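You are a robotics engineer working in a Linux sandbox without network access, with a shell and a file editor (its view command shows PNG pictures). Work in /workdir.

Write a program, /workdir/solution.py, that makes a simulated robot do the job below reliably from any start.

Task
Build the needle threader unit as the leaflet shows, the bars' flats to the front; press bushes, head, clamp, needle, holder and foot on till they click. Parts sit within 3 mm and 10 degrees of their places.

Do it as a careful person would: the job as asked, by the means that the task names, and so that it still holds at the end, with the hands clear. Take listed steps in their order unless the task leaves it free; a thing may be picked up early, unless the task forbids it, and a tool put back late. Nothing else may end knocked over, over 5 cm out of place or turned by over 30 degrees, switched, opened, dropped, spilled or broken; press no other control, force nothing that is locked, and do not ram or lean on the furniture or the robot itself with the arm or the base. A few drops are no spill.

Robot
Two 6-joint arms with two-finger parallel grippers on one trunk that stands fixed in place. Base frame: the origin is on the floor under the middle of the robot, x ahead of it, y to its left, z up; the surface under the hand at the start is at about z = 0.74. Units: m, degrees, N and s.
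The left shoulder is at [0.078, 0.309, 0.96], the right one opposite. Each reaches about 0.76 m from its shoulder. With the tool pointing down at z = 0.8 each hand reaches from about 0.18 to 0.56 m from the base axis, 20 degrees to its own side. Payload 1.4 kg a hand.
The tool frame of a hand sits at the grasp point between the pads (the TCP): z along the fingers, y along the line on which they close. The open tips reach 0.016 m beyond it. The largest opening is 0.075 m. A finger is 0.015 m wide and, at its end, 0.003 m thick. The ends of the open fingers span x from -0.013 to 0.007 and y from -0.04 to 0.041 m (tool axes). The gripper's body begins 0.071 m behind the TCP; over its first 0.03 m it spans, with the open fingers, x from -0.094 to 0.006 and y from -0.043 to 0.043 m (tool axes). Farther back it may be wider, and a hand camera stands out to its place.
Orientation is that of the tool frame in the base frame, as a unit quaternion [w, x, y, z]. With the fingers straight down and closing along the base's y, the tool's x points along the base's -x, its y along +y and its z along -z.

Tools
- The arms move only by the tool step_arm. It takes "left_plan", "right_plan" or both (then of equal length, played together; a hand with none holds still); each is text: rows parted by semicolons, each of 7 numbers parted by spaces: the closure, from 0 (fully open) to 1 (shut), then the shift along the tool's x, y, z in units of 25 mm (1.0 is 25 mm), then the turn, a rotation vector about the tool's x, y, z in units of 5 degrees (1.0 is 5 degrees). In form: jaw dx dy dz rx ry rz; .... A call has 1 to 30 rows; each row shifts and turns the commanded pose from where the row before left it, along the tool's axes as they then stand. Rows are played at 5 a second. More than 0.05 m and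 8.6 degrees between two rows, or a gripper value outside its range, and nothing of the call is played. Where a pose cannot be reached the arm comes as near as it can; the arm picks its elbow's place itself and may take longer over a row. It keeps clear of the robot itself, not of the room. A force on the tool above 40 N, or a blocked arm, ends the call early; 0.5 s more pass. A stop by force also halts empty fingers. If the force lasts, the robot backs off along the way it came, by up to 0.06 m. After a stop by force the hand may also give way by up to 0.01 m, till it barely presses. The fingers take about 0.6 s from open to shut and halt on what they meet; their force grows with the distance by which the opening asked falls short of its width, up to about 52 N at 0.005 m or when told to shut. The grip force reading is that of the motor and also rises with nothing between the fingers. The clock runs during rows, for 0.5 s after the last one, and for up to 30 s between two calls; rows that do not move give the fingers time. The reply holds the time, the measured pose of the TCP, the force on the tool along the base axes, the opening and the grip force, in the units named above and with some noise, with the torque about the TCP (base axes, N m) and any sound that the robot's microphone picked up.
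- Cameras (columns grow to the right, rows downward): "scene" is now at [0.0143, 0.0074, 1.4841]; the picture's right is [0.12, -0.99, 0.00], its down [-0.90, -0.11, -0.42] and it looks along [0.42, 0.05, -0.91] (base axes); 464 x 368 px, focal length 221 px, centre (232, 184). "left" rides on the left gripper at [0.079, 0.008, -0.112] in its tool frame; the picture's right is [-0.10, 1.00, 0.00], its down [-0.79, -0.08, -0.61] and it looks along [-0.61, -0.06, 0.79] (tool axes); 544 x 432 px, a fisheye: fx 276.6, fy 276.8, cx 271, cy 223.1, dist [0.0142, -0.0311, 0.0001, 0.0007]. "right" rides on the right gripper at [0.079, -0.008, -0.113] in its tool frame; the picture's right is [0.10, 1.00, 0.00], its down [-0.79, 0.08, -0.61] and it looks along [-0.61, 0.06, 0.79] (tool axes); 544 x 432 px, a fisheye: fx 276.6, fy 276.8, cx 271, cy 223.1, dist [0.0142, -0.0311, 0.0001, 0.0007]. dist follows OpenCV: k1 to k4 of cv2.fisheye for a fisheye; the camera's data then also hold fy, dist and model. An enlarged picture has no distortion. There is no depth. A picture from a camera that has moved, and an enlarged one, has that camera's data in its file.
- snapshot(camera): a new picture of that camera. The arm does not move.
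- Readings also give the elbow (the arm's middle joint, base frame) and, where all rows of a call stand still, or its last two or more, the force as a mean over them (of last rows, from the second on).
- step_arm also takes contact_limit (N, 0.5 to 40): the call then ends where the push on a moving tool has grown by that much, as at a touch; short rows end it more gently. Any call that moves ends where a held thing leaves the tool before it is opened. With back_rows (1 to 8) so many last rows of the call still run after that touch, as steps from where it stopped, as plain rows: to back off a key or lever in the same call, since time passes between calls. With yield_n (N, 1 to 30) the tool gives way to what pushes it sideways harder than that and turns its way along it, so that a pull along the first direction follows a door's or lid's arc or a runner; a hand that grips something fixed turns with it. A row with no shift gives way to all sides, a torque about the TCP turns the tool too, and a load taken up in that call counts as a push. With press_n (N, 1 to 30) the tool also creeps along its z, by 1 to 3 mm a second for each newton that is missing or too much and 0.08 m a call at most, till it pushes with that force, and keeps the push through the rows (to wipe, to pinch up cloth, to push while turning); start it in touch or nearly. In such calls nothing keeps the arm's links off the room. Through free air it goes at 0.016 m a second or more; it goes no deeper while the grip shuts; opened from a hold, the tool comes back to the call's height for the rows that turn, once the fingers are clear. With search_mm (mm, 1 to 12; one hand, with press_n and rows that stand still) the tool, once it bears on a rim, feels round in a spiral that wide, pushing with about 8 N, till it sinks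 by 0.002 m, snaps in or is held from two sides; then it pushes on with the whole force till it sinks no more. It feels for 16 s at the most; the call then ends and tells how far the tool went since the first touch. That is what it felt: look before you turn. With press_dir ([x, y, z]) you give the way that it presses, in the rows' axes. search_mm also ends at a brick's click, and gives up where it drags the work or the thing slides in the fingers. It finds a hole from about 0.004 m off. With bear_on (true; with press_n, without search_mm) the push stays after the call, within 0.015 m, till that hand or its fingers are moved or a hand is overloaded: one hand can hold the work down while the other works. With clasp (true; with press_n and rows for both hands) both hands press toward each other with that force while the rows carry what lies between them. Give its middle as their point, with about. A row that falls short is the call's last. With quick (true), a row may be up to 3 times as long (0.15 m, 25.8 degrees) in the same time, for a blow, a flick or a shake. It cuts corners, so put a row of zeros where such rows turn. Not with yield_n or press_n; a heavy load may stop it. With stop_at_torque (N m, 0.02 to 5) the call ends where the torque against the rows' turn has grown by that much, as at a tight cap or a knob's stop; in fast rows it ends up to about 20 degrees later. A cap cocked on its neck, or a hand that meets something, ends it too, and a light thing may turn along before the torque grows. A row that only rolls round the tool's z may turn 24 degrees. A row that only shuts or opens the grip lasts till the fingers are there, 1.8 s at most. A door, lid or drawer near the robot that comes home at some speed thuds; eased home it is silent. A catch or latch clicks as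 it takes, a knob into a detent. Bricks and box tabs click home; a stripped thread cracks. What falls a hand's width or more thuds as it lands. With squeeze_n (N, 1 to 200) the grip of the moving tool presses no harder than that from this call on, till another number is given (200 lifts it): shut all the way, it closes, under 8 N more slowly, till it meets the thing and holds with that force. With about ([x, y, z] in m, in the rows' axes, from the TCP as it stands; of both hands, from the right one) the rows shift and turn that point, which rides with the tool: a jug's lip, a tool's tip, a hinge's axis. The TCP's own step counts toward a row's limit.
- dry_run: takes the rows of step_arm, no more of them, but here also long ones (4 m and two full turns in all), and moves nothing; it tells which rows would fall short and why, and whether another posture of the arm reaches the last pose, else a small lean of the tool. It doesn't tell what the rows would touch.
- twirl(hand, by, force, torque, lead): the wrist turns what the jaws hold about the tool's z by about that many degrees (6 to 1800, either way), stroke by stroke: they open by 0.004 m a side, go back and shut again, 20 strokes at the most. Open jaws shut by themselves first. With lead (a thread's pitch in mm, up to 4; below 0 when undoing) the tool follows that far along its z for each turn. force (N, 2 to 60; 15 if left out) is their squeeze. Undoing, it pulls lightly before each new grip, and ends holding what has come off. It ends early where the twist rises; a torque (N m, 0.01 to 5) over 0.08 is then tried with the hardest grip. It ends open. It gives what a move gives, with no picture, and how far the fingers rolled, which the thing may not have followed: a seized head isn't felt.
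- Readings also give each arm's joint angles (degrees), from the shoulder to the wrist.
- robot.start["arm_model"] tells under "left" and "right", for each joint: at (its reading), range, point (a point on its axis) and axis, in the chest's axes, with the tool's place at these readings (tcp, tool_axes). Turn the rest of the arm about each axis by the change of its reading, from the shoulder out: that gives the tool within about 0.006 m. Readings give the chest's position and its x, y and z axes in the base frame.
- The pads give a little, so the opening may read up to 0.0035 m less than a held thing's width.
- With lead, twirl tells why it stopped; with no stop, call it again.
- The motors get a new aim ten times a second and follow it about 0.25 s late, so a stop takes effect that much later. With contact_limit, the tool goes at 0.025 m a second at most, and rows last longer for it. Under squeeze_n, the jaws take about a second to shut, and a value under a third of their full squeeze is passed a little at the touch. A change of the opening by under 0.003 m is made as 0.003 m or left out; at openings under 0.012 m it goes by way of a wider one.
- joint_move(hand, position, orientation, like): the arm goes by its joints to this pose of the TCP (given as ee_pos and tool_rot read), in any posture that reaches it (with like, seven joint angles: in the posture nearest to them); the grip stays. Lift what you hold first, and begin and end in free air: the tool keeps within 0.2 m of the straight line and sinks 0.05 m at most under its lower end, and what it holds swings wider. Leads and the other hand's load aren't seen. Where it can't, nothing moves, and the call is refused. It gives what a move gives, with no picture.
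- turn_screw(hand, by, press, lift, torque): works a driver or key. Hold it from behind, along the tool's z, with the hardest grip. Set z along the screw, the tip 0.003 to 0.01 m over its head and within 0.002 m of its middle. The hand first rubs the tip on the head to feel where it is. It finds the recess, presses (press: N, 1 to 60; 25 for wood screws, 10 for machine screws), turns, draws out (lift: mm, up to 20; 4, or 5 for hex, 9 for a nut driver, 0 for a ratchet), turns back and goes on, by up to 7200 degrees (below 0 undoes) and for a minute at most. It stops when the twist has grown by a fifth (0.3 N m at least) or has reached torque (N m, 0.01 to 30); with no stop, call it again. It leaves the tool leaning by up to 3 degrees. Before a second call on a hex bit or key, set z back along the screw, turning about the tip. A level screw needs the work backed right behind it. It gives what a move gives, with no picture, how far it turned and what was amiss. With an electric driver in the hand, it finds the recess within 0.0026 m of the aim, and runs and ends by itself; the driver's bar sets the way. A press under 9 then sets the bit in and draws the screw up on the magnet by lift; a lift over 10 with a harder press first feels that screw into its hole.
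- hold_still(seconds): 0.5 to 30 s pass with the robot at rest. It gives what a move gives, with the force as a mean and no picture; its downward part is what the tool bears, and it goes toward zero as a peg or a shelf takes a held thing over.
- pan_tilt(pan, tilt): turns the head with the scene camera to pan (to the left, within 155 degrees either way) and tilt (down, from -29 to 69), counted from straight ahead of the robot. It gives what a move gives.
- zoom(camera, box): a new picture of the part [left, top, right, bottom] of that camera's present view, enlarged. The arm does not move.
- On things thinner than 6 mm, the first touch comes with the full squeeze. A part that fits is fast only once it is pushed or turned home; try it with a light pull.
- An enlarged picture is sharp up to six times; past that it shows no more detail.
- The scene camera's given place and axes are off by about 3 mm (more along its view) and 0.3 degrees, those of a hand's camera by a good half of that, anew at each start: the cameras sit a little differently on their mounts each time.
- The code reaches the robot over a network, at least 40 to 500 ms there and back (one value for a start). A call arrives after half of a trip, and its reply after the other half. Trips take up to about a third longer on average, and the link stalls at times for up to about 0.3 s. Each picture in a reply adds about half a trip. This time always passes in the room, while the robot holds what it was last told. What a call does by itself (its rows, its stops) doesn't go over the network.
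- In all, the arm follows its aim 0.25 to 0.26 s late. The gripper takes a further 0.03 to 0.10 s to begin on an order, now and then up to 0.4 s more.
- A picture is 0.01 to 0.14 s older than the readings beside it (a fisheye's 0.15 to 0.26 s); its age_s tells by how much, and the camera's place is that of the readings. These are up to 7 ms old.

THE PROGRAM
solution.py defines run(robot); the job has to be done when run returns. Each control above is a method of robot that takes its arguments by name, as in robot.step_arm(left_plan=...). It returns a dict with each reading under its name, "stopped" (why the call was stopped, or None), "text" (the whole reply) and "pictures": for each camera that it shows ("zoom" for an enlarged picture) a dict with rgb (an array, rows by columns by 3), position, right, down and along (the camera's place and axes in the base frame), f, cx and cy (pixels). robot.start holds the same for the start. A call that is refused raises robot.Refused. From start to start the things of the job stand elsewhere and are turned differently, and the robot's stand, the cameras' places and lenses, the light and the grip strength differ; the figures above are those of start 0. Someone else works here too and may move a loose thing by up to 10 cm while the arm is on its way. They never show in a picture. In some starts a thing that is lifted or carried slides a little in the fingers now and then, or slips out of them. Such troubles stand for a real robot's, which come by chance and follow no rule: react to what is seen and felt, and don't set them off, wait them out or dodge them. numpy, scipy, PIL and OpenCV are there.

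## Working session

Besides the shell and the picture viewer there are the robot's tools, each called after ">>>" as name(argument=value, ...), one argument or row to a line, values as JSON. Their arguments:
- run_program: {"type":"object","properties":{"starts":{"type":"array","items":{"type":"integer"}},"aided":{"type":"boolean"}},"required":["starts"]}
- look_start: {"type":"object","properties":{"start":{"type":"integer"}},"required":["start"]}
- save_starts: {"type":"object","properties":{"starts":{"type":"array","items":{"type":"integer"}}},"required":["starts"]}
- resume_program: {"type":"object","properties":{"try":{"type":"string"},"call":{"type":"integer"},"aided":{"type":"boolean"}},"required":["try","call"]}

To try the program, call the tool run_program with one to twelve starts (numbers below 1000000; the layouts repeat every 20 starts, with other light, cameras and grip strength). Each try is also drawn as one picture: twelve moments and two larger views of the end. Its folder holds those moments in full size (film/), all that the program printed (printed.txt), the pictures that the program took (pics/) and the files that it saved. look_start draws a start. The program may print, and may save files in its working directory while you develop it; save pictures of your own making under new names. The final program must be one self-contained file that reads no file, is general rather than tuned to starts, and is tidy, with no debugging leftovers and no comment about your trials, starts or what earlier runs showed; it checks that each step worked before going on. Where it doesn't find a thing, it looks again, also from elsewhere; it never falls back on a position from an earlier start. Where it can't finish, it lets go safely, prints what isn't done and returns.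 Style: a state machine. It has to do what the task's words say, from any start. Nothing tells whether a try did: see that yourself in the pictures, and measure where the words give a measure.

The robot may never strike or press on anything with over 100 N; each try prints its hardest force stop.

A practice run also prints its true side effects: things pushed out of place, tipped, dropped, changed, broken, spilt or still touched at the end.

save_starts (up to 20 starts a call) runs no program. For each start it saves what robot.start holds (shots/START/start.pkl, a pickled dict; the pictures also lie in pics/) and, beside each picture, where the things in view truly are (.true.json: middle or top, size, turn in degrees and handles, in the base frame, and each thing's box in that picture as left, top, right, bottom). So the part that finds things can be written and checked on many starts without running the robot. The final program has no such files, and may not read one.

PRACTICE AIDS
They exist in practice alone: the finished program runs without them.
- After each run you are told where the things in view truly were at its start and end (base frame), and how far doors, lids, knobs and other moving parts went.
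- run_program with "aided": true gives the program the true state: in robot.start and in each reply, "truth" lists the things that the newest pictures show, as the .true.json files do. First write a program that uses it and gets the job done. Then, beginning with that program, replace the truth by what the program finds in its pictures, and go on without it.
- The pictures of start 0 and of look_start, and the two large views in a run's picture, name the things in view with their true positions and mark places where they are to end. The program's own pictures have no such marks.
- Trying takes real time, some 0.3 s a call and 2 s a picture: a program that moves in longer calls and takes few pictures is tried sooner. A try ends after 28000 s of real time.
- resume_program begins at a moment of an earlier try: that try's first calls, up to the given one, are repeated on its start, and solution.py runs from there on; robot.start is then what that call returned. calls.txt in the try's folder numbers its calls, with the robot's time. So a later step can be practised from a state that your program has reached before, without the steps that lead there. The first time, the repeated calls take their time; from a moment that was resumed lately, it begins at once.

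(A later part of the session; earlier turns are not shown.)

```bash
cd /workdir; cat src/s6*.py src/s7*.py
```

```text
# ---------------------------------------------------------------- the bench: where things are, and finding them

def resting_poses(part):
    """The poses in which the part can lie on a level surface at height zero."""
    hulls = [ConvexHull(solid.points) for solid in part.shape.solids if solid.planes is not None or isinstance(solid, Wire)]
    centre = np.average([h.points.mean(0) for h in hulls], axis=0, weights=[h.volume for h in hulls])
    points = part.shape.points - centre
    poses = []
    for down in ConvexHull(points).equations[:, :3]:
        axes = levelling(-down)
        rocked = unit(np.c_[circle(0, 0, 0.28, 16), -np.ones(16)]) @ axes
        stable = (points @ rocked.T).max(0).min() > (points @ down).max() - 0.005
        if stable and all(abs(down[2] + T[2, 2]) > 0.2 if part.yaws is None else -down @ T[2, :3] < 0.9 for T in poses):
            poses.append(pose(-axes @ centre * [1, 1, 0] - UP * (part.shape.points @ axes[2]).min(), axes))
    return poses


def settled(part, T):
    """The pose in which the part comes to rest when it is let go at T, touching a level surface."""
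    up = min((rest[2, :3] for rest in resting_poses(part)), key=lambda up: abs(tilt(T) - np.arccos(up[2].clip(-1, 1)) / DEG) if part.yaws is None else -up @ T[2, :3])
    if part.yaws is None:
        up = np.r_[unit(T[2, :2]) * np.linalg.norm(up[:2]), up[2]]
    rest = pose(T[:3, 3], levelling(T[:3, :3] @ up) @ T[:3, :3])
    return raised(rest, carry(T, part.shape.points)[:, 2].min() - carry(rest, part.shape.points)[:, 2].min())


def levelling(direction):
    """The least turn that makes this direction point up."""
    axis = np.cross(direction, UP)
    return turn((unit(axis) if np.linalg.norm(axis) > 1e-6 else np.eye(3)[1]) * np.arccos(np.clip(direction[2], -1, 1)))


def upright(T):
    """The pose with its lean taken out."""
    return pose(T[:3, 3], levelling(T[:3, 2]) @ T[:3, :3])


def tilt(T):
    """The angle, in degrees, between the pose's z and the vertical."""
    return np.arccos(np.clip(T[2, 2], -1, 1)) / DEG


class Bench:
    """The board with its stands, the frame and the parts."""

    def __init__(self, robot):
        self.robot = robot
        shapes = make_shapes()
        self.board = Body('board', np.eye(4), None, shapes['mat'], weight=0.3)
        self.stands, self.frame, self.room = (Body(name, np.eye(4), self.board, shapes[name]) for name in ('stands', 'frame', 'room'))
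        self.plate = Body('plate', np.eye(4), None, Shape(box(-120, 163, -420, 420, 835, 869)))
        self.parts = make_parts()
        for part in self.parts:
            part.parent, part.shape = self.board, shapes['bush' if 'bush' in part.name else part.name.replace(' ', '_')]
        self.named = {body.name: body for body in self.parts + [self.frame]}
        self.frame.seat = np.eye(4)
        self.rods = [self.named[name] for name in ('presser bar', 'needle bar', 'shaft')]

    def things(self, but=None):
        return [self.board, self.stands, self.frame] + [part for part in self.parts if part.known and part is not but]

    def obstacles(self, but=None):
        return self.things(but)[1:] + [self.room, self.plate]

    def seat_place(self, part, height=0.0):
        """Where the part's origin is when it is so high over its seat, as its carrier now stands."""
        carrier = self.named[part.onto]
        return carry(carrier.world() @ inverse(carrier.seat), part.seat[:3, 3] + height * UP)

    def floor(self, place):
        """The height of the board or the table under a point."""
        x, y, _ = carry(inverse(self.board.local), place)
        return self.board.local[2, 3] + (0.2 if -178 < x < 124 and -310 < y < 300 else TABLE)

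    # the head's camera

    def view(self, camera=None, box=None):
        if box is None:
            picture = self.robot.snapshot(camera='scene')['pictures']['scene']
        else:
            picture = self.robot.zoom(camera='scene', box=box)['pictures']['zoom']
        return View(picture, camera or Body('head', camera_pose(picture)))

    def face(self, place):
        self.robot.pan_tilt(pan=np.arctan2(place[1], place[0]) / DEG, tilt=min(np.arctan2(730, np.hypot(*place[:2])) / DEG, 68))

    def close_up(self, whole, place, width):
        return self.view(whole.camera, whole.box_round(place, width, 0.79))

    def guess_board(self, view):
        """A rough pose of the board from the green patch that is most like it."""
        red, green, blue = cv2.GaussianBlur(view.image, (0, 0), 1).transpose(2, 0, 1)
        guesses = []
        for limit in np.linspace(-0.04, 0.1, 8):
            count, labels, stats, _ = cv2.connectedComponentsWithStats(((green - red > limit * (green + red)) & (green > 1.1 * blue)).astype(np.uint8))
            for k in np.flatnonzero(stats[1:, cv2.CC_STAT_AREA] > 1500) + 1:
                points = view.on_level(np.argwhere(labels == k)[:, ::-1] + 0.5, BOARD_HEIGHT)[:, :2].astype(np.float32)
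                yaw = ((cv2.minAreaRect(points)[2] + 45) % 90 - 45) * DEG
                (near, right), (far, left) = np.percentile(points @ about(2, yaw)[:2, :2], [0.2, 99.8], axis=0)
                misfit = abs(left - right - 598) + max(far - near - 290, 0.3 * (290 - far + near))
                guesses.append((misfit, pose(about(2, yaw) @ [far - 118, (left + right) / 2 + 5, BOARD_HEIGHT], about(2, yaw))))
        return min(guesses, key=lambda guess: guess[0], default=(np.inf, None))

    def find_board(self):
        for pan, tilt in ((0, 60), (25, 58), (-25, 58), (0, 45)):
            self.robot.pan_tilt(pan=pan, tilt=tilt)
            whole = self.view()
            misfit, guess = self.guess_board(whole)
            if misfit < 80:
                self.board.local, self.board.cov = guess, spread([12, 12, 2], [0.2, 0.2, 2])
                fit = Fit([self.close_up(whole, guess[:3, 3], 170)], self.things(), self.things() + [self.plate], [self.board])
                fit.search([8, 4, 2])
                fit.refine([2, 1.5, 1, 1])
                if fit.support([self.stands, self.frame])[0] > 0.2:
                    self.board.local = upright(self.board.local)
                    return True
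        return False

    # loose parts

    def strangers(self, view, others):
        """Pixels at which something lies that the model does not explain, the most marked first."""
        scale = view.focal[0] / np.linalg.norm(view.on_level(view.size / 2, BOARD_HEIGHT) - view.world()[:3, 3])
        smooth = cv2.GaussianBlur(view.rgb, (0, 0), 0.8)
        change = np.log(smooth + 15.0) - np.log(cv2.medianBlur(smooth, 2 * int(23 * scale) + 1) + 15.0)
        light = change.mean(2)
        mask = (np.maximum(np.abs(light) / 0.3, np.linalg.norm(change - light[..., None], axis=2) / 0.16) > 1).astype(np.uint8)
        for body in others + self.things()[1:] + [self.plate]:
            for solid in body.shape.solids:
                outline = cv2.convexHull(view.project(carry(body.world(), solid.points)).clip(-3000, 3000).astype(np.int32))
                cv2.polylines(cv2.fillConvexPoly(mask, outline, 0), [outline], True, 0, 4)
        for solid in self.board.shape.solids[0], self.room.shape.solids[1]:
            for ring in solid.points.reshape(2, -1, 3):
                cv2.polylines(mask, [view.project(carry(self.board.local, ring)).astype(np.int32)], True, 0, 5)
        _, _, stats, centres = cv2.connectedComponentsWithStats(cv2.morphologyEx(mask, cv2.MORPH_CLOSE, np.ones((5, 5), np.uint8)))
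        areas = stats[1:, cv2.CC_STAT_AREA] / scale ** 2
        return [centres[k + 1] + 0.5 for k in np.argsort(-areas) if 14 < areas[k] < 1800]

    def match(self, part, view, place, radius, others):
        """Lays the part, within radius of the place, in the resting pose that fits the picture best; gives how well."""
        around = others + [body for body in self.things(part) if body is self.board or body.shape.reaches(body.world(), place, 110)]
        part.parent, part.cov = None, spread(1.5, 6)
        grid = np.mgrid[-1:1:17j, -1:1:17j, 0:1].reshape(3, -1).T * radius
        width = max(round(np.ptp(view.project(place + grid[:2]), axis=0).max()), 2)
        trials = []
        for rest in resting_poses(part):
            for yaw in range(0, 1 if part.yaws is None and abs(rest[2, 2]) > 0.99 else 360, 15):
                part.local = pose((*place[:2], self.floor(place)), about(2, yaw * DEG)) @ rest
                found = view.samples([part], [part] + around)
                if len(found['owner']) > 8:
                    pixels, normals, _ = view.linearise(found['points'], found['along'], [], [])
                    shifts = view.project(place + grid) - view.project(place)
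                    u, v = np.clip(pixels + shifts[:, None], 0, view.size - 1).astype(int).transpose(2, 0, 1)
                    scores = view.closeness(width)[View.bins(normals), v, u] @ found['weight'] / (found['weight'].sum() + 10)
                    trials.append((scores.max(), pose(grid[scores.argmax()]) @ part.local))
        results = [(0, part.local)]
        for _, part.local in sorted(trials, key=lambda trial: -trial[0])[:6]:
            part.cov = lying_spread(part.local, radius / 8, 6)
            fit = Fit([view], [part], [part] + around, [part])
            fit.refine([width, width / 2 + 0.5, 1.5, 1])
            fit.resample()
            share, count = fit.support([part])
            results.append((share * count / (count + 15), part.local))
        quality, part.local = max(results, key=lambda result: result[0])
        return quality

    def patches(self):
        """Places round which enlarged pictures cover the board and the table near it."""
        return carry(self.board.local, [(x, y, 0) for x in (-110, 100) for y in (-235, 0, 235)])

    def overview(self, others):
        """Pictures of all patches from the head."""
        self.face(self.board.local[:3, 3])
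        whole = self.view()
        whole.camera.cov = spread(6, 0.4)
        views = [self.close_up(whole, place, 110) for place in self.patches()]
        fit = Fit(views, self.things(), self.things() + others + [self.plate], [whole.camera])
        fit.search([10, 6, 3])
        fit.refine([2, 1.5, 1, 1])
        return views

    def scan(self, part, views, others):
        """The poses at which the pictures may show the loose part, the likeliest first."""
        finds = []
        for view in views:
            for pixel in self.strangers(view, others)[:12]:
                place = view.on_level(pixel, self.floor(view.on_level(pixel, BOARD_HEIGHT)) + 7)
                x, y, _ = carry(inverse(self.board.local), place)
                if -290 < x < 210 and abs(y) < 420 and view.contains(pixel, 12) and ('bush' not in part.name or bronze(view, pixel)):
                    finds.append((self.match(part, view, place, 8, others) + 0.08 * (tilt(part.local) < 10), part.local))
        places = [place for quality, place in sorted(finds, key=lambda find: -find[0]) if quality > 0.25]
        return [place for k, place in enumerate(places) if all(np.linalg.norm(place[:3, 3] - better[:3, 3]) > 22 for better in places[:k])]


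def lying_spread(T, shift, degrees):
    """The covariance, in its own axes, of a pose that is only free to slide and swivel on a level surface."""
    back = block_diag(T[:3, :3].T, T[:3, :3].T)
    return back @ spread([shift, shift, 0.3], [1.5, 1.5, degrees]) @ back.T


def bronze(view, pixel):
    red, green, blue = cv2.getRectSubPix(view.image, (15, 15), tuple(pixel)).transpose(2, 0, 1)
    return np.mean((red > 1.12 * green) & (green > 1.45 * blue)) > 0.25


# ---------------------------------------------------------------- planning grips and routes

LANDING_LEANS = range(-32, 46, 4)
LYING = 12      # the cost of leaving a part lying

def grip_pose(part, yaw, lean):
    """The tool's pose, in the part's axes, for a grip from that direction."""
    axes = tool_axes(yaw, lean)
    place = part.grip - axes @ [5.4 - 4.2 * max(0, 1 - lean / 30), 0, 15.5]
    place[2] = part.grip[2] - min(axes[2] @ [x, 0, 15.5] for x in (-3.6, 6.2))
    return pose(place, axes)


class Space:
    """The room that the things on the bench leave to a hand; where it is tight, less is spared and more grips are tried."""

    def __init__(self, bodies, tight=False):
        self.bodies, self.tight = bodies, tight
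        self.frames = [inverse(body.world()) for body in self.bodies]
        self.yaws = range(-180, 180, 4 if tight else 15)

    def clear(self, place, radius):
        return all(body.shape.distance(carry(back, [place]), radius) >= radius for body, back in zip(self.bodies, self.frames) if body.name != 'room')

    def room(self, hand, T, opening, limit, held=None):
        """The least room round the hand at pose T; the palm is given some more than the fingers."""
        pieces = [(finger.shape, T @ pose((0, sign * opening / 2, 0)), 0) for finger, sign in zip(hand.fingers, (1, -1))]
        pieces += [(hand.tool.shape, T, -2 if self.tight else 9)] + ([(held.shape, T @ held.local, 0)] if held else [])
        return min(body.shape.gap(shape, back @ place, limit + extra) - extra
                   for shape, place, extra in pieces for body, back in zip(self.bodies, self.frames))

    def hidden(self, eye, place):
        """The share of the surroundings of a place that is hidden from the eye."""
        points = place + np.c_[circle(0, 0, 8, 8), np.ones(8)]
        return np.any([body.shape.hides(carry(back, points), carry(back, eye)) for body, back in zip(self.bodies, self.frames)], axis=0).mean()

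    def route(self, hand, goal, opening, held=None):
        """Joint angles to pass on a free way to the goal, or None."""
        ends = hand.tool.local, goal
        last = hand.errors.joints_for(goal)
        if last is None:
            return None
        rooms = [min(self.room(hand, T, opening, 25, held) - 1.5, 16) for T in ends]
        widening = [0.05, 0.05, 0] if self.tight else [0.2, 0.2, 0.04]

        def free(path):
            for start, end in zip([hand.q] + path, path):
                for q in np.linspace(start, end, int(np.abs(end - start).max() / (1.5 * DEG)) + 2)[1:]:
                    T = hand.errors.true_pose(q)
                    need = min(22, *(room + np.linalg.norm((T[:3, 3] - E[:3, 3]) * widening) for room, E in zip(rooms, ends)))
                    if self.room(hand, T, opening, need + 1, held) < need:
                        return False
            return True

        def over(T, height, inward):
            place = T[:3, 3] + unit(np.r_[60 - T[0, 3], 300 * hand.side - T[1, 3], 0]) * inward
            for lean in (0, 12, 24, 36, -12, -24):
                via = pose((*place[:2], max(height, place[2])), turn(np.cross(unit(T[:3, 3] - [60, 300 * hand.side, 0]), UP) * lean * DEG) @ T[:3, :3])
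                if hand.margin(via) > 3:
                    return [hand.errors.joints_for(via)]
            return []

        if free([last]):
            return [last]
        for height in np.arange(min(T[2, 3] for T in ends) + 35, 1150, 35):
            for inward in (0, 60):
                first, second = (over(T, height, inward) if inward or height > T[2, 3] + 10 else [] for T in ends)
                for path in (first, second, first + second):
                    if path and free(path + [last]):
                        return path + [last]
        return None


class Station:
    """A grip on a part at one end of its journey, with what speaks against it."""

    def __init__(self, hand, part, place, grip, rise, fitting=False):
        self.hand, self.part, self.place, self.grip, self.rise, self.fitting = hand, part, place, grip, rise, fitting
        self.tool, self.cost, self.checked = place @ grip, np.inf, False
        self.width = self.opening = self.way_out = self.stand_off = None
        if hand.margin(self.tool) < 0:
            return
        q, high = (hand.errors.joints_for(T) for T in (self.tool, raised(self.tool, rise)))
        margin = min(joint_margin(q), joint_margin(high))
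        if margin > 3:
            strain = -(part.press + 3) * jacobian(hand.side, q)[2] / STIFFNESS * bool(fitting and part.press)
            stretch = np.exp((45 * DEG - min(q[2], high[2])) / (12 * DEG))
            if joint_margin(q + strain) > 2:
                self.cost = (4 * np.exp(-(margin - 3) / 7) + (10 if fitting else 2) * stretch + ((q[4] - np.pi / 2) / DEG / 50) ** 2 + (q[5] / DEG / 80) ** 2
                             + np.sum((strain[3:] / (12 * DEG)) ** 2) + np.linalg.norm(self.tool[:2, 3] - [60, 300 * hand.side]) / 400)

    def backed(self, T, distance=None):
        return pose(self.way_out * (distance or self.stand_off)) @ T

    def slack(self):
        """The error with which the fingers may close: along them, across them and upward."""
        across = self.tool[:3, 1]
        return np.column_stack([1.2 * np.cross(across, UP), 0.7 * across, UP * (2 if self.part.lift > 20 else 0.6)])

    def find_way_out(self, space):
        """Chooses the fingers' opening and the shortest straight way that takes them clear of the part; gives its cost."""
        hand, whole = self.hand, Space(space.bodies + [Body('part', self.place, None, self.part.shape)], space.tight)
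        ways = [way for angle in (0, 25, -25, 50) for way in [self.tool[:3, :3] @ about(1, -angle * DEG) @ -UP] if way[2] > 0.15]
        for play in (14, 10, 7):
            self.opening = max(self.width + play, 13)
            if space.room(hand, self.tool, self.opening + 2, 1) < 0.6:
                continue
            for self.stand_off in (35, 50, 65, 80):
                for self.way_out in ways:
                    end = self.backed(self.tool)
                    if hand.margin(end) > 3 and whole.room(hand, end, self.opening, 13) > 12 and all(
                            space.room(hand, self.backed(self.tool, d), self.opening + 2 + min(d / 10, 3), 4) > min(0.6 + d / 15, 3)
                            for d in np.arange(4, self.stand_off, 6)):
                        return (14 - play) / 3 + self.stand_off / 60
        return np.inf

    def check(self, space):
        """Adds what the neighbours have against it: the fingers' play and the camera's view."""
        self.checked, hand = True, self.hand
        self.width = self.part.width if abs(self.grip[2, 1]) < 0.5 else np.ptp(self.part.shape.points @ self.grip[:3, 1])
        heights = np.r_[np.arange(0, self.rise, 6), self.rise]
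        if any(space.room(hand, raised(self.tool, h), self.width, 2) < 0.6 + min(h / 10, 1) for h in heights):
            self.cost = np.inf
        else:
            self.cost += self.find_way_out(space) + 4 * sum(space.hidden(carry(T, hand.mount[:3, 3]), carry(T @ inverse(self.grip), self.part.grip))
                                                            for T in (raised(self.tool, self.rise), self.tool))


def cheapest(pairs, space):
    """Yields the possible pairs of stations, given as (extra cost, pick, place), the best first."""
    while pairs := [pair for pair in pairs if pair[1].cost + pair[2].cost < np.inf]:
        best = _, pick, place = min(pairs, key=lambda pair: pair[0] + pair[1].cost + pair[2].cost)
        if pick.checked and place.checked:
            pairs.remove(best)
            yield pick, place
        else:
            (place if pick.checked else pick).check(space)


def plan_transfer(bench, hands, part, space, start):
    """The best pair of stations for taking the upright part from start to its seat, or None."""
    seat, pairs = bench.frame.world() @ part.seat, []
    for hand in hands:
        for lean in (0, 4, 8, 12, 16, 20, 25, 30, 35, 40, 45, 50):
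            picks = [Station(hand, part, start, grip_pose(part, yaw, lean), part.lift) for yaw in part.yaws or space.yaws]
            places = [Station(hand, part, seat, grip_pose(part, yaw, lean), part.gate + 12, True) for yaw in part.yaws or range(-180, 180, 15)]
            combined = zip(picks, places) if part.yaws else ((a, b) for a in picks if a.cost < np.inf for b in places)
            pairs += [(((lean - 25) / 18) ** 2, a, b) for a, b in combined]
    return next(cheapest(pairs, space), None)


def loose_grips(part, start, floor, space):
    """Grips on a part in any resting pose, in its axes, each with how far it is off the middle; the fingers close along the floor."""
    if tilt(start) < 15:
        return [(0, grip_pose(part, yaw, lean)) for yaw in part.yaws or space.yaws for lean in (0, 10, 20, 30, 40, 50)]
    heading = np.arctan2(start[1, 2], start[0, 2]) / DEG
    grips = []
    for yaw in range(-180, 180, 15) if tilt(start) > 165 else heading + np.arange(0, 360, 90):
        for lean, ahead, above in product(range(-32, 46, 7), *([(0, 3, 6), (2, 5)] if space.tight else [(0,), (2,)])):
            axes = tool_axes(yaw, lean)
            middle = part.grip + 2.4 * UP if abs(start[:3, 2] @ axes[:, 1]) < 0.5 else sum(part.shape.bounds) / 2
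            tool = pose(carry(start, middle) - axes @ [1.3, 0, 11] + np.cross(axes[:, 1], UP) * ahead, axes)
            lowest = carry(tool, [(-3.6, 0, 15.5), (6.2, 0, 15.5)])[:, 2].min()
            grips.append((ahead + above, inverse(start) @ raised(tool, max(floor + above - lowest, 0))))
    return grips


def landing_cost(grip, lean):
    """What speaks against letting go of a part with the hand leaning so: it should come to stand, or else to lie."""
    angle = tilt(tool_axes(0, lean) @ grip[:3, :3].T)
    return angle / 5 if angle < 16 else LYING + abs(angle - 78) / 8 if 45 < angle < 120 else np.inf


def relay_picks(bench, hands, part, space, start, limit=np.inf):
    """Yields the stations for picking up a part that is to be set down again, the most promising first."""
    picks = []
    for off, grip in loose_grips(part, start, bench.floor(start[:3, 3]), space):
        cost = min(landing_cost(grip, lean) for lean in LANDING_LEANS)
        picks += [(cost + off / 2, pick, pick) for hand in hands if cost < limit for pick in [Station(hand, part, start, grip, part.lift)]]
    return (pick for pick, _ in cheapest(picks, space))


def plan_relay(bench, hands, part, space, start):
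    """The best pair of stations for setting the part down on the board, more upright or handier than it is, or None."""
    radius = 15 + np.ptp(part.shape.points[:, :2], axis=0).max() / 2
    spots = [spot for spot in carry(bench.board.local, np.mgrid[-155:101:25, -275:276:25, 0:1].reshape(3, -1).T + 0.2 * UP) if space.clear(spot + 6 * UP, radius)]
    for pick in islice(relay_picks(bench, hands, part, space, start), 6):
        hand, grip, pairs = pick.hand, pick.grip, []
        handy = np.array([330, 150 * hand.side, BOARD_HEIGHT])
        for spot in sorted(spots, key=lambda spot: np.linalg.norm(spot - handy))[:60:4]:
            bearing = np.arctan2(spot[1] - 300 * hand.side, spot[0] - 60) / DEG
            for yaw in bearing + np.array([0, -50, 50, -95, 95]):
                for lean in sorted(LANDING_LEANS, key=lambda lean: landing_cost(grip, lean))[:4]:
                    place = pose(spot, tool_axes(yaw, lean) @ grip[:3, :3].T)
                    place = raised(place, spot[2] - carry(place, part.shape.points)[:, 2].min())
                    pairs.append((landing_cost(grip, lean) + np.linalg.norm(spot - handy) / 100, pick, Station(hand, part, place, grip, 20)))
        tried = []
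        for _, place in cheapest(pairs, space):
            rest = settled(part, place.place)
            if all(np.abs(rest - other)[:3, 3].max() > 30 or rest[:3, 2] @ other[:3, 2] < 0.9 for other in tried):
                if plan_transfer(bench, hands, part, space, rest) if tilt(rest) < 15 else any(relay_picks(bench, hands, part, space, rest, LYING)):
                    return pick, place
                tried.append(rest)
            if len(tried) > 4:
                break
    return None


def plan_move(bench, hands, part):
    """The stations for the part's next move: to its seat if that can be, and with room to spare if that can be."""
    start = part.world()
    for space in Space(bench.obstacles(part)), Space(bench.obstacles(part), tight=True):
        stations = tilt(start) < 15 and plan_transfer(bench, hands, part, space, start) or plan_relay(bench, hands, part, space, start)
        if stations:
            return stations
    return None
```

```bash
cd /workdir; cat src/s4*.py; sed -n 100,180p src/s2*.py; cat dev/harness.py dev/full.py
```

```text
# ---------------------------------------------------------------- pictures and edge fitting

def camera_pose(picture):
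    axes = np.column_stack([picture['right'], picture['down'], picture['along']])
    return pose(np.array(picture['position']) * 1000, Rotation.from_matrix(axes).as_matrix())


class View:
    """One picture, tied to the body of the camera that took it."""

    BINS = 12

    def __init__(self, picture, camera, offset=None):
        self.camera, self.offset = camera, np.eye(4) if offset is None else offset
        self.rgb = np.asarray(picture['rgb'])
        self.image = self.rgb.astype(np.float32)
        self.size = np.array(self.rgb.shape[1::-1])
        self.focal = np.array([picture['f'], picture.get('fy', picture['f'])])
        self.centre = np.array([picture['cx'], picture['cy']])
        self.dist = picture.get('dist')
        self.spacing = 3.0 if self.focal[0] < 400 else 6.0
        self.maps = {}

    def world(self):
        return self.camera.world() @ self.offset

    def project(self, points):
        local = carry(inverse(self.world()), points)
        if self.dist is None:
            return self.centre + self.focal * local[..., :2] / np.maximum(local[..., 2:], 1e-3)
        off_axis = np.linalg.norm(local[..., :2], axis=-1, keepdims=True) + 1e-9
        angle = np.minimum(np.arctan2(off_axis, local[..., 2:]), 1.35)
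        bent = angle * np.polyval(np.r_[self.dist[::-1], 1], angle ** 2)
        return self.centre + self.focal * local[..., :2] * bent / off_axis

    def rays(self, pixels):
        plane = (np.asarray(pixels, float) - self.centre) / self.focal
        if self.dist is not None:
            plane = cv2.fisheye.undistortPoints(plane.reshape(-1, 1, 2), np.eye(3), np.array(self.dist)).reshape(plane.shape)
        return unit(np.concatenate([plane, np.ones_like(plane[..., :1])], axis=-1)) @ self.world()[:3, :3].T

    def on_level(self, pixels, height):
        eye, rays = self.world()[:3, 3], self.rays(pixels)
        return eye + rays * (height - eye[2]) / np.minimum(rays[..., 2:], -1e-3)

    def contains(self, pixels, margin=4):
        inside = np.all((pixels > margin) & (pixels < self.size - margin), axis=-1)
        if self.dist is not None:
            inside &= np.linalg.norm((pixels - self.centre) / self.focal, axis=-1) < 1.0
        return inside

    def takes_in(self, body):
        """Whether some of the body may be in the picture."""
        points = carry(body.world(), body.shape.dots[::5])
        return np.any(self.contains(self.project(points), -60) & ((points - self.world()[:3, 3]) @ self.world()[:3, 2] > 0))

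    def box_round(self, places, width, shape=1.0):
        """A box for an enlargement: at least so wide, round the places, and shape times as high as wide."""
        pixels = np.clip(self.project(np.reshape(places, (-1, 3))), 0, self.size)
        size = min(max(width, np.ptp(pixels, axis=0).max() + 0.6 * width), self.size.min()) * np.array([1, shape])
        corner = np.clip((pixels.min(0) + pixels.max(0) - size) / 2, 0, self.size - size).astype(int)
        return [int(v) for v in (*corner, *(corner + size))]

    def outline(self, body):
        """Evenly spaced points on those edges of the body that face the camera."""
        shape, T = body.shape, body.world()
        eye = carry(inverse(T), self.world()[:3, 3])
        start, span = shape.edges[:, :3], shape.edges[:, 3:6]
        sight = eye - start
        first, second = (np.einsum('ij,ij->i', sight, shape.edges[:, k:k + 3]) > 0 for k in (6, 9))
        which = np.flatnonzero((first != second) | (first & shape.crease) | (shape.edges[:, 13] != 0))
        ends = self.project(carry(T, np.stack([start[which], start[which] + span[which]])))
        lengths = np.linalg.norm(ends[1] - ends[0], axis=1) * self.contains(ends, -30).all(0)
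        total = np.cumsum(lengths)
        marks = np.arange(self.spacing / 2, lengths.sum(), self.spacing)
        index = np.searchsorted(total, marks)
        fraction, which = 1 - (total[index] - marks) / lengths[index], which[index]
        points = start[which] + span[which] * fraction[:, None]
        points += unit(np.cross(span[which], sight[which])) * shape.edges[which, 13:]
        rim = first[which] != second[which]
        return dict(points=carry(T, points), along=unit(span[which]) @ T[:3, :3].T, sunk=shape.edges[which, 12],
                    weight=body.weight * np.where(rim, 1.0, 0.6), piece=which, fraction=fraction)

    def samples(self, bodies, obstacles):
        """The visible edge points of the bodies; 'owner' tells whose each is."""
        parts = [self.outline(body) for body in bodies]
        found = {key: np.concatenate([p[key] for p in parts]) for key in parts[0]}
        found['owner'] = np.repeat(np.arange(len(bodies)), [len(p['sunk']) for p in parts])
        keep = self.contains(self.project(found['points']))
        origins = found['points'] + found['sunk'][:, None] * UP
        for other in obstacles:
            back = inverse(other.world())
            keep[keep] = ~other.shape.hides(carry(back, origins[keep]), carry(back, self.world()[:3, 3]))
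        return {key: value[keep] for key, value in found.items()}

    def linearise(self, points, along, riders, free):
        """Pixels of the points, their edge normals, and how the pixels follow steps of the free bodies."""
        pixels = self.project(points)
        rate = np.stack([self.project(points + 0.01 * e) - pixels for e in np.eye(3)], axis=2) / 0.01
        tangent = unit(np.einsum('nij,nj->ni', rate, along))
        columns = []
        for body, rides in zip(free, riders):
            T = body.world()
            sign = rides.astype(float) - self.camera.rides_on(body)
            spin = np.cross((points - T[:3, 3])[:, None], rate)
            columns.append(np.concatenate([rate @ T[:3, :3], spin @ T[:3, :3]], axis=2) * sign[:, None, None])
        return pixels, np.c_[-tangent[:, 1], tangent[:, 0]], np.concatenate(columns or [rate[..., :0]], axis=2)

    def edges_across(self, pixels, normals, reach):
        """Offsets and strengths (0 to 1) of the picture's edges along the normals through the pixels."""
        offsets = np.arange(-reach - 2, reach + 3, dtype=np.float32)
        tangents = np.c_[normals[:, 1], -normals[:, 0]]
        lines = []
        for side in np.array([-0.4, 0, 0.4]) * self.spacing:
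            grid = ((pixels + side * tangents - 0.5)[:, None] + normals[:, None] * offsets[:, None]).astype(np.float32)
            lines.append(cv2.remap(self.image, grid, None, cv2.INTER_CUBIC, borderMode=cv2.BORDER_REPLICATE))
        mean = sum(lines) / 3
        across = np.linalg.norm(mean[:, 2:] - mean[:, :-2], axis=2) / 2
        lengthwise = np.linalg.norm(lines[2] - lines[0], axis=2)[:, 2:-2] / (0.8 * self.spacing)
        before, middle, after = across[:, :-2], across[:, 1:-1], across[:, 2:]
        peak = (middle > before) & (middle >= after)
        shift = 0.5 * (before - after) / np.minimum(before - 2 * middle + after, -1e-6)
        clear = np.maximum(middle - 1.5 * lengthwise, 0) ** 2 * 121 / (mean[:, 2:-2].mean(2).clip(0) + 12)
        return offsets[2:-2] + np.clip(shift, -0.5, 0.5), peak * clear / (clear + 60)

    @staticmethod
    def bins(normals):
        return np.round(np.arctan2(normals[:, 1], normals[:, 0]) / np.pi * View.BINS).astype(int) % View.BINS

    def closeness(self, width):
        """For each direction, a map of how near an edge of that direction is, less what chance gives."""
        if 'edges' not in self.maps:
            dx, dy = (cv2.Scharr(22 * np.sqrt(self.image + 12), cv2.CV_32F, *order) / 32 for order in ((1, 0), (0, 1)))
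            strongest = np.argmax(dx * dx + dy * dy, axis=2)[..., None]
            dx, dy = (np.take_along_axis(d, strongest, 2)[..., 0] for d in (dx, dy))
            found = cv2.Canny((dx * 16).astype(np.int16), (dy * 16).astype(np.int16), 60, 100, L2gradient=True) > 0
            angle = np.arctan2(dy, dx) / np.pi * self.BINS
            self.maps['edges'] = [cv2.distanceTransform((~(found & (np.abs((angle - k + self.BINS / 2) % self.BINS - self.BINS / 2) < 1)))
                                                        .astype(np.uint8), cv2.DIST_L2, 3) for k in range(self.BINS)]
        if width not in self.maps:
            near = [np.maximum(1 - d / (2 * width), 0) for d in self.maps['edges']]
            window = (int(10 * width) | 1,) * 2
            self.maps[width] = np.stack([n - 0.7 * cv2.blur(n, window) for n in near])
        return self.maps[width]


class Fit:
    """Moves the free bodies, within their covariances, till the model's edges lie on the pictures' edges."""

    def __init__(self, views, bodies, obstacles, free):
        self.views, self.bodies, self.obstacles, self.free = views, bodies, obstacles, free
        self.priors = [body.local for body in free]
        self.resample()

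    def resample(self):
        self.sets = []
        for view in self.views:
            found = view.samples(self.bodies, self.obstacles)
            frames = np.array([inverse(body.world()) for body in self.bodies])[found['owner']]
            found['points'] = np.einsum('nij,nj->ni', frames[:, :3, :3], found['points']) + frames[:, :3, 3]
            found['along'] = np.einsum('nij,nj->ni', frames[:, :3, :3], found['along'])
            found['weight'] /= np.sqrt(1 + np.bincount(found['owner'])[found['owner']] / 60)
            if len(found['owner']):
                self.sets.append((view, found))

    def linearise(self, view, found):
        frames = np.array([body.world() for body in self.bodies])[found['owner']]
        points = np.einsum('nij,nj->ni', frames[:, :3, :3], found['points']) + frames[:, :3, 3]
        along = np.einsum('nij,nj->ni', frames[:, :3, :3], found['along'])
        riders = [np.array([body.rides_on(f) for body in self.bodies])[found['owner']] for f in self.free]
        return view.linearise(points, along, riders, self.free)

    def prior(self):
        """The free bodies' offsets from their priors, and the inverse of their joint covariance."""
        information = np.zeros((6 * len(self.free),) * 2)
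        for k, body in enumerate(self.free):
            information[6 * k:6 * k + 6, 6 * k:6 * k + 6] = np.linalg.inv(body.cov)
        return np.concatenate([step_between(p, body.local) for p, body in zip(self.priors, self.free)]), information

    def move(self, step):
        for k, body in enumerate(self.free):
            body.local = stepped(body.local, step[6 * k:6 * k + 6])

    def solve(self, loose=()):
        """Searches as widely as the covariances call for, then refines; the loose bodies are freed for that last part."""
        cov = block_diag(*(body.cov for body in self.free))
        blur = max([0] + [np.sqrt(np.percentile(np.einsum('nij,jk,nik->n', rates, cov, rates), 80))
                          for rates in (self.linearise(view, found)[2] for view, found in self.sets)])
        if blur > 2:
            self.search([width for width in (24, 12, 6) if width < 0.9 * blur] + [3])
        self.free, self.priors = self.free + list(loose), self.priors + [body.local for body in loose]
        self.refine([4, 3, 2, 1.5, 1, 1] if loose else [3, 2, 1.5, 1, 1])

    def search(self, widths, count=1500):
        """A coarse-to-fine random search of the whole prior, for poses that are many pixels off."""
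        random = np.random.default_rng(0)
        offset, information = self.prior()
        terms, stiffness = [], 0
        for view, found in self.sets:
            pixels, normals, rates = self.linearise(view, found)
            pick = random.permutation(len(pixels))[:400]
            bins = View.bins(normals[pick])
            terms.append((view, pixels[pick].astype(np.float32), rates[pick].astype(np.float32), bins, found['weight'][pick]))
            across = np.einsum('ni,nij->nj', normals, rates)
            stiffness = stiffness + across.T @ across / len(across) / len(self.sets)
        if not terms:
            return
        steps = random.multivariate_normal(-offset, np.linalg.inv(information), 2 * count)
        for width in np.repeat(widths, 2):
            score = -0.25 * np.einsum('ni,ij,nj->n', steps + offset, information, steps + offset)
            for view, pixels, rates, bins, weight in terms:
                u, v = (np.clip(pixels[:, k] + steps.astype(np.float32) @ rates[:, k].T, 0, view.size[k] - 1).astype(int) for k in (0, 1))
                score += view.closeness(width)[bins, v, u] @ weight * 100 / (weight.sum() + 30)
            best = steps[np.argsort(-score)[:count // 25]]
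            jitter = np.linalg.inv(4 * information + 8 * stiffness / width ** 2)
            steps = np.r_[best, np.repeat(best, 24, axis=0) + random.multivariate_normal(0 * offset, jitter, 24 * len(best))]
        self.move(steps[0])
        self.resample()

    def refine(self, widths):
        """Gauss-Newton with soft matches that narrow from width to width."""
        for width in widths:
            offset, information = self.prior()
            terms = []
            for view, found in self.sets:
                pixels, normals, rates = self.linearise(view, found)
                terms.append((np.einsum('ni,nij->nj', normals, rates), found['weight'],
                              *view.edges_across(pixels, normals, int(3 * width + 1))))
            step, total = 0 * offset, information
            for _ in range(4):
                total, pull = information.copy(), -information @ offset
                for rates, weight, places, strengths in terms:
                    match = strengths * np.exp(-0.5 * ((places - (rates @ step)[:, None]) / width) ** 2)
                    match *= (weight / (match.sum(1) + 0.15) / max(width, 1.0) ** 2)[:, None]
                    total += (rates.T * match.sum(1)) @ rates
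                    pull += rates.T @ (match * places).sum(1)
                step = np.linalg.solve(total, pull)
            self.move(step)
        self.cov = np.linalg.inv(total)

    def support(self, bodies):
        """The share of those bodies' visible edges that the pictures show, beyond chance, and their number."""
        hits, chance, count = 0.0, 0.0, 0
        for view, found in self.sets:
            mine = np.array([body in bodies for body in self.bodies])[found['owner']]
            if mine.any():
                pixels, normals, _ = self.linearise(view, found)
                places, strengths = view.edges_across(pixels[mine], normals[mine], 12)
                hits += np.minimum((strengths * (np.abs(places) < 1.25)).sum(1), 1).sum()
                chance += strengths.sum() / 10
                count += mine.sum()
        return (hits - chance) / max(count - chance, 1), count


def coil(diameter, thickness, z0, z1, turns, phase):
    t = np.linspace(0, 1, 24 * round(abs(turns)))
    angles = 2 * np.pi * (turns * t + phase)
    return Wire(np.c_[diameter / 2 * np.cos(angles), diameter / 2 * np.sin(angles), z0 + (z1 - z0) * t], thickness)


class Shape:
    """Solids that move as one, with their edges cut into short pieces."""

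    def __init__(self, *solids):
        self.solids = solids
        self.blocking = [s for s in solids if s.planes is not None]
        self.points = np.concatenate([s.points for s in solids])
        self.bounds = self.points.min(0), self.points.max(0)
        edges = np.concatenate([s.edges for s in solids])
        counts = np.ceil(np.linalg.norm(edges[:, 3:6] - edges[:, :3], axis=1) / 5).astype(int)
        self.source = np.repeat(np.arange(len(edges)), counts)
        self.share = 1 / counts[self.source]
        self.begin = (np.arange(len(self.source)) - np.repeat(np.cumsum(counts) - counts, counts)) * self.share
        self.edges = edges[self.source]
        span = self.edges[:, 3:6] - self.edges[:, :3]
        self.edges[:, :3] += span * self.begin[:, None]
        self.edges[:, 3:6] = span * self.share[:, None]
        self.crease = np.sum(self.edges[:, 6:9] * self.edges[:, 9:12], axis=1) < np.cos(35 * DEG)
        self.low = np.array([s.points.min(0) for s in self.blocking]).reshape(-1, 3)
        self.high = np.array([s.points.max(0) for s in self.blocking]).reshape(-1, 3)
        self.dots = self.edges[np.unique(np.round(self.edges[:, :3] / 1.2), axis=0, return_index=True)[1], :3]

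    def reaches(self, T, place, distance):
        """Whether the shape's bounds, at pose T, come that near to the place."""
        local = carry(inverse(T), place)
        return np.linalg.norm(local - np.clip(local, *self.bounds)) < distance

    def distance(self, points, limit):
        """About how far the nearest of the points is from the solids, up to the limit."""
        points = points[np.all((points > self.bounds[0] - limit) & (points < self.bounds[1] + limit), axis=1)]
        near = np.all((points > self.low[:, None] - limit) & (points < self.high[:, None] + limit), axis=2)
        return min([limit] + [(points[which] @ solid.planes[:, :3].T - solid.planes[:, 3]).max(1).min()
                              for solid, which in zip(self.blocking, near) if which.any()])

    def gap(self, other, T, limit):
        """The room, up to the limit, between this shape and another one whose pose in these axes is T."""
        middle = carry(T, (other.bounds[0] + other.bounds[1]) / 2)
        half = np.abs(T[:3, :3]) @ (other.bounds[1] - other.bounds[0]) / 2 + limit
        if np.any((middle - half > self.bounds[1]) | (middle + half < self.bounds[0])):
            return limit
        return min(self.distance(carry(T, other.dots), limit), other.distance(carry(inverse(T), self.dots), limit))

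    def hides(self, points, eye):
        """Which of the points this shape hides from the eye (all in its own axes)."""
        hidden = np.zeros(len(points), bool)
        rays = eye - points
        slopes = 1 / np.where(np.abs(rays) < 1e-9, 1e-9, rays)
        a, b = (self.low[:, None] - points) * slopes, (self.high[:, None] - points) * slopes
        near = np.maximum(np.minimum(a, b).max(2), 0) < np.minimum(np.maximum(a, b).min(2), 1)
        for solid, which in zip(self.blocking, near):
            which = np.flatnonzero(which & ~hidden)
            if len(which):
                rate = rays[which] @ solid.planes[:, :3].T
                reach = (solid.planes[:, 3] - 0.06 - points[which] @ solid.planes[:, :3].T) / np.where(rate == 0, 1e-9, rate)
                hidden[which] = np.where(rate < 0, reach, 0).max(1) < np.where(rate >= 0, reach, 1).min(1)
        return hidden


class Body:
    """Something with a pose in its parent's axes: a part, a hand, a finger, a camera."""

    def __init__(self, name, local, parent=None, shape=None, weight=1.0):
        self.name, self.local, self.parent, self.shape, self.weight = name, local, parent, shape, weight
        self.cov = None

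    def world(self):
        return self.local if self.parent is None else self.parent.world() @ self.local

    def rides_on(self, other):
        return self is other or (self.parent is not None and self.parent.rides_on(other))

    def attach(self, parent, cov):
        self.local, self.parent, self.cov = inverse(parent.world()) @ self.world(), parent, cov
import sys,os,traceback,copy
sys.path.insert(0,'/workdir/dev')
import ld
from ld import *
class Spy:
    def __init__(s,robot,n=0): s.r=robot; s.n=n; s.t=robot.start['time']; s.start=robot.start; s.Refused=robot.Refused; s.truth={}
    def __getattr__(s,name):
        f=getattr(s.r,name)
        def call(**k):
            s.n+=1; r=f(**k); s.t=r.get('time',s.t)
            tx=r.get('text','')
            if r.get('truth'): s.truth=r['truth']
            if 'left_ft_torque' in r: s.last=r
            extra=[l for l in tx.split('\n') if not l.startswith(('time','left_','right_','chest','head pan'))] if name in('step_arm','hold_still','joint_move') else []
            ex=' | '.join(extra).strip()
            if r.get('stopped') or any(w in tx.lower() for w in ('click','thud','sound','heard','slip','left the')): log('   !!',name,r.get('stopped'),ex[:300])
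            RAW.write(f'{s.n} {name} {str(k)[-160:]}\n   {ex[:300]}\n')
            return r
        return call
class P(pickle.Pickler):
    def persistent_id(s,o): return 'robot' if isinstance(o,Spy) else 'none' if isinstance(o,Shape) or (isinstance(o,np.ndarray) and o.size>100000) else None
class U(pickle.Unpickler):
    def persistent_load(s,i): return SPY if i=='robot' else None
    def find_class(s,m,n): return getattr(ld,n) if m=='ld' else super().find_class(m,n)
def log(*a): print(f'{SPY.n:4d} {SPY.t:6.1f}',*a,file=OUT,flush=True)
def deg(s): return np.asarray(s)/np.repeat([1,DEG],3)
NAMES={'shaft':'threader shaft','lever':'threader lever','rear bush':'bronze bush','front bush':'bronze bush','head':'threader head','clamp':'needle clamp','needle':'machine needle','holder':'foot holder','foot':'zigzag foot','frame':'head frame'}
SAID={}
def truth(job):
    T=SPY.truth; SPY.truth={}
    if isinstance(T,dict): T=[t for v in T.values() for t in (v if isinstance(v,list) else [v])]
    for p in [job.bench.frame]+job.bench.parts:
        c=[t for t in T if t['name']==NAMES.get(p.name,p.name)]
        if not c or not getattr(p,'known',True): continue
        W=p.world(); m=carry(W,(p.shape.bounds[0]+p.shape.bounds[1])/2)
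        t=min(c,key=lambda t:np.linalg.norm(np.array(t['centre'])*1000-m)); e=np.array(t['centre'])*1000-m
        if p is job.bench.frame: SAID.setdefault('off',e)
        if 'off' not in SAID: return
        e=e-SAID['off']
        far=np.linalg.norm(e)>3.5 and len(c)>=1+('bush' in p.name) and np.linalg.norm(e-SAID.get(p.name,0))>2
        if far: SAID[p.name]=e
        if p is job.part or far: log('      MOVED' if far else '      true',p.name,e.round(1),'yaw %.0f/%.0f tilt %s/%.0f'%(t['yaw']+90,np.degrees(np.arctan2(W[1,0],W[0,0])),t.get('tilt'),np.degrees(np.arccos(min(W[2,2],1)))),np.array(t['centre'])*1000 if far else '')
def upgrade(job):
    b=job.bench; nb=Bench(SPY)
    fresh=Job(type('R',(),dict(start=pickle.load(open('/workdir/shots/0/start.pkl','rb')))))
    for old,new in zip([job,b]+job.hands,[fresh,nb]+fresh.hands):
        for k,v in vars(new).items(): vars(old).setdefault(k,v)
    for p,n in zip(b.parts,nb.parts):
        for k,v in vars(n).items():
            if k not in('local','parent','cov','known','done','weight') and (k not in vars(p) or k in('home','seat','onto','gate','grip','width','yaws','lift','press','shape','symmetry','holds')): setattr(p,k,v)
        if p.done and p.parent is b.frame and p.onto!='frame':
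            p.attach(b.named[p.onto],p.cov); p.weight=0.15 if 'spring' in p.name else 1
    for k in('board','stands','frame','room','plate'): getattr(b,k).shape=getattr(nb,k).shape
    b.frame.seat=np.eye(4); b.rods=[b.named[r.name] for r in nb.rods]
    for h in job.hands:
        for f,sg in zip(h.fingers,(1,-1)): f.shape=finger_shape(sg)
        h.tool.shape=palm_shape(h.side); h.screens[2].shape=Shape(h.tool.shape.solids[0])
def main(robot,resume=None,stop=None,verbose=True,patch=None):
    global SPY,OUT,RAW
    OUT=open('log.txt','w'); RAW=open('raw.txt','w'); SPY=Spy(robot); os.makedirs('ov',exist_ok=True); os.makedirs('ck',exist_ok=True)
    open('cat.py','w').write(ld.SRC)
    solve=Fit.solve
    def solve2(f,loose=()):
        t0=time.time(); pre=[(b.local,b.cov) for b in f.free+list(loose)]; solve(f,loose)
        v=f.views[0]; inn=[(b.name[:9],deg(step_between(p,b.local)).round(1).tolist()[(3 if b in loose else 0):]) for b,(p,c) in zip(f.free,pre)]
        job=JOB[0]; sp=''
        if job.part is not None and job.part in f.bodies: sp='part %.2f/%d'%f.support([job.part])
        if len(f.bodies)==1: log('      alt',sp,inn[0][1]); return
        log('   fit','W' if v.dist is not None else 'Z','all %.2f/%d'%f.support(f.bodies),sp,*[f'{n} {x}' for n,x in inn])
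        truth(job)
        Image.fromarray(overlay(v,f.bodies,f.obstacles,dot=0.7)).save(f'ov/{SPY.n:04d}.jpg',quality=88)
    Fit.solve=solve2
    ose=Hand.settle
    def se(h,goal,point,*a):
        e=deg(h.miss(goal,point)[0]); n=SPY.n; r=ose(h,goal,point,*a); log('   settle',e.round(1),'%d ->'%(SPY.n-n),deg(h.miss(goal,point)[0]).round(1)); return r
    Hand.settle=se
    onu=Hand.nudge
    def nu(h,c):
        q=h.q; onu(h,c); log('      nudge',c/DEG,(h.q-q)/DEG)
    Hand.nudge=nu
    owi=Hand.wiggle
    def wi(h,r):
        d=JOB[0].depth(); T=h.tool.local; owi(h,r); log('   wiggle',r,'depth %.1f -> %.1f'%(d,JOB[0].depth()),h.tool.local[:3,3]-T[:3,3],'F',h.force)
    Hand.wiggle=wi
    osl=Hand.slide
    def sl(h,goal,*a,**k):
        d=np.linalg.norm(goal[:3,3]-h.tool.local[:3,3]); osl(h,goal,*a,**k); log('   slide %.0f'%d,'miss',deg(h.miss(goal,np.zeros(3))[0]),'F',h.force,'gap %.1f'%h.gap)
    Hand.slide=sl
    opl=Hand.play; DATA=open('plays.pkl','wb')
    def pl(h,aims,**k):
        a0,q0,t0=h.aim.copy(),h.q.copy(),SPY.t
        try:
            opl(h,aims,**k)
            if NOW[0] in('press','engage') and sys._getframe(1).f_code.co_name!='wiggle':
                j=JOB[0]; W=j.part.world(); log('     push depth %.1f'%j.depth(),'xy',(W[:3,3]-j.bench.seat_place(j.part))[:2].round(1),'tilt',(W[:2,2]/DEG).round(1),'M',np.array(SPY.last[h.name+'_ft_torque']),'F',h.force)
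        finally: pickle.dump(dict(side=h.side,a0=a0,q0=q0,aims=np.array(aims),q=h.q.copy(),t0=t0,t=SPY.t,state=NOW[0],by=sys._getframe(1).f_code.co_name,F=h.force,n=SPY.n),DATA); DATA.flush()
    Hand.play=pl
    if resume:
        job,state,n=U(open(resume,'rb')).load(); SPY.n=n; upgrade(job)
    else: job,state=Job(SPY),'survey'
    JOB[:]=[job]
    class Stop(BaseException): pass
    names=[n for n in Job.__dict__ if n in STATES]
    for nm in names:
        def wrap(nm,old):
            def f(j):
                if nm in CHECK: OUT.write(f'# real {time.time()-T0:.0f}\n'); P(open(f'ck/{SPY.n:04d}_{nm}_{(j.part.name if j.part else "").replace(" ","_")}.pkl','wb')).dump((j,nm,SPY.n))
                if stop and stop(j,nm): raise Stop()
                info=''; NOW[0]=nm
                if nm=='approach':
                    g=lambda T:(round(np.degrees(np.arctan2(-T[0,1],T[1,1]))),round(np.degrees(np.arccos(-T[2,2]))))
                    info=f'{j.hand.name} {g(j.pick.tool)} {g(j.place.tool)} at {j.part.world()[:3,3].round()}'
                elif nm in('lift','carry','align','engage','insert','press','release','back_off'):
                    W=inverse(j.bench.frame.world())@j.part.world()
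                    info=f'gap {j.hand.gap:.1f} off {W[:3,3]-j.part.seat[:3,3]} tilt {W[:2,2]/DEG} yaw {np.degrees(np.arctan2(W[1,0],W[0,0])):.1f}'
                    if nm in('lift','align'): info+=f' hold {deg(step_between(inverse(j.pick.grip),j.part.local))}'
                log(nm.upper(),j.part.name if j.part else '',info)
                try: return old(j)
                except (Interrupted,SPY.Refused) as e: log('   TROUBLE',e); raise
            f.__name__=nm
            return f
        setattr(Job,nm,wrap(nm,getattr(Job,nm)))
    if patch: patch(job)
    try: job.run(getattr(job,state))
    except Stop: log('stopped by harness')
    except Exception: log(traceback.format_exc()); print(traceback.format_exc()[-600:])
T0=time.time(); JOB=[]; NOW=['']
STATES='survey choose search plan approach grasp lift carry align engage insert press release check recover finish give_up set_down back_off'.split()
CHECK=('choose','plan','carry','align','press','search','recover')
import sys; sys.path.insert(0,'/workdir/dev')
import harness
def run(robot):
    harness.main(robot)
```

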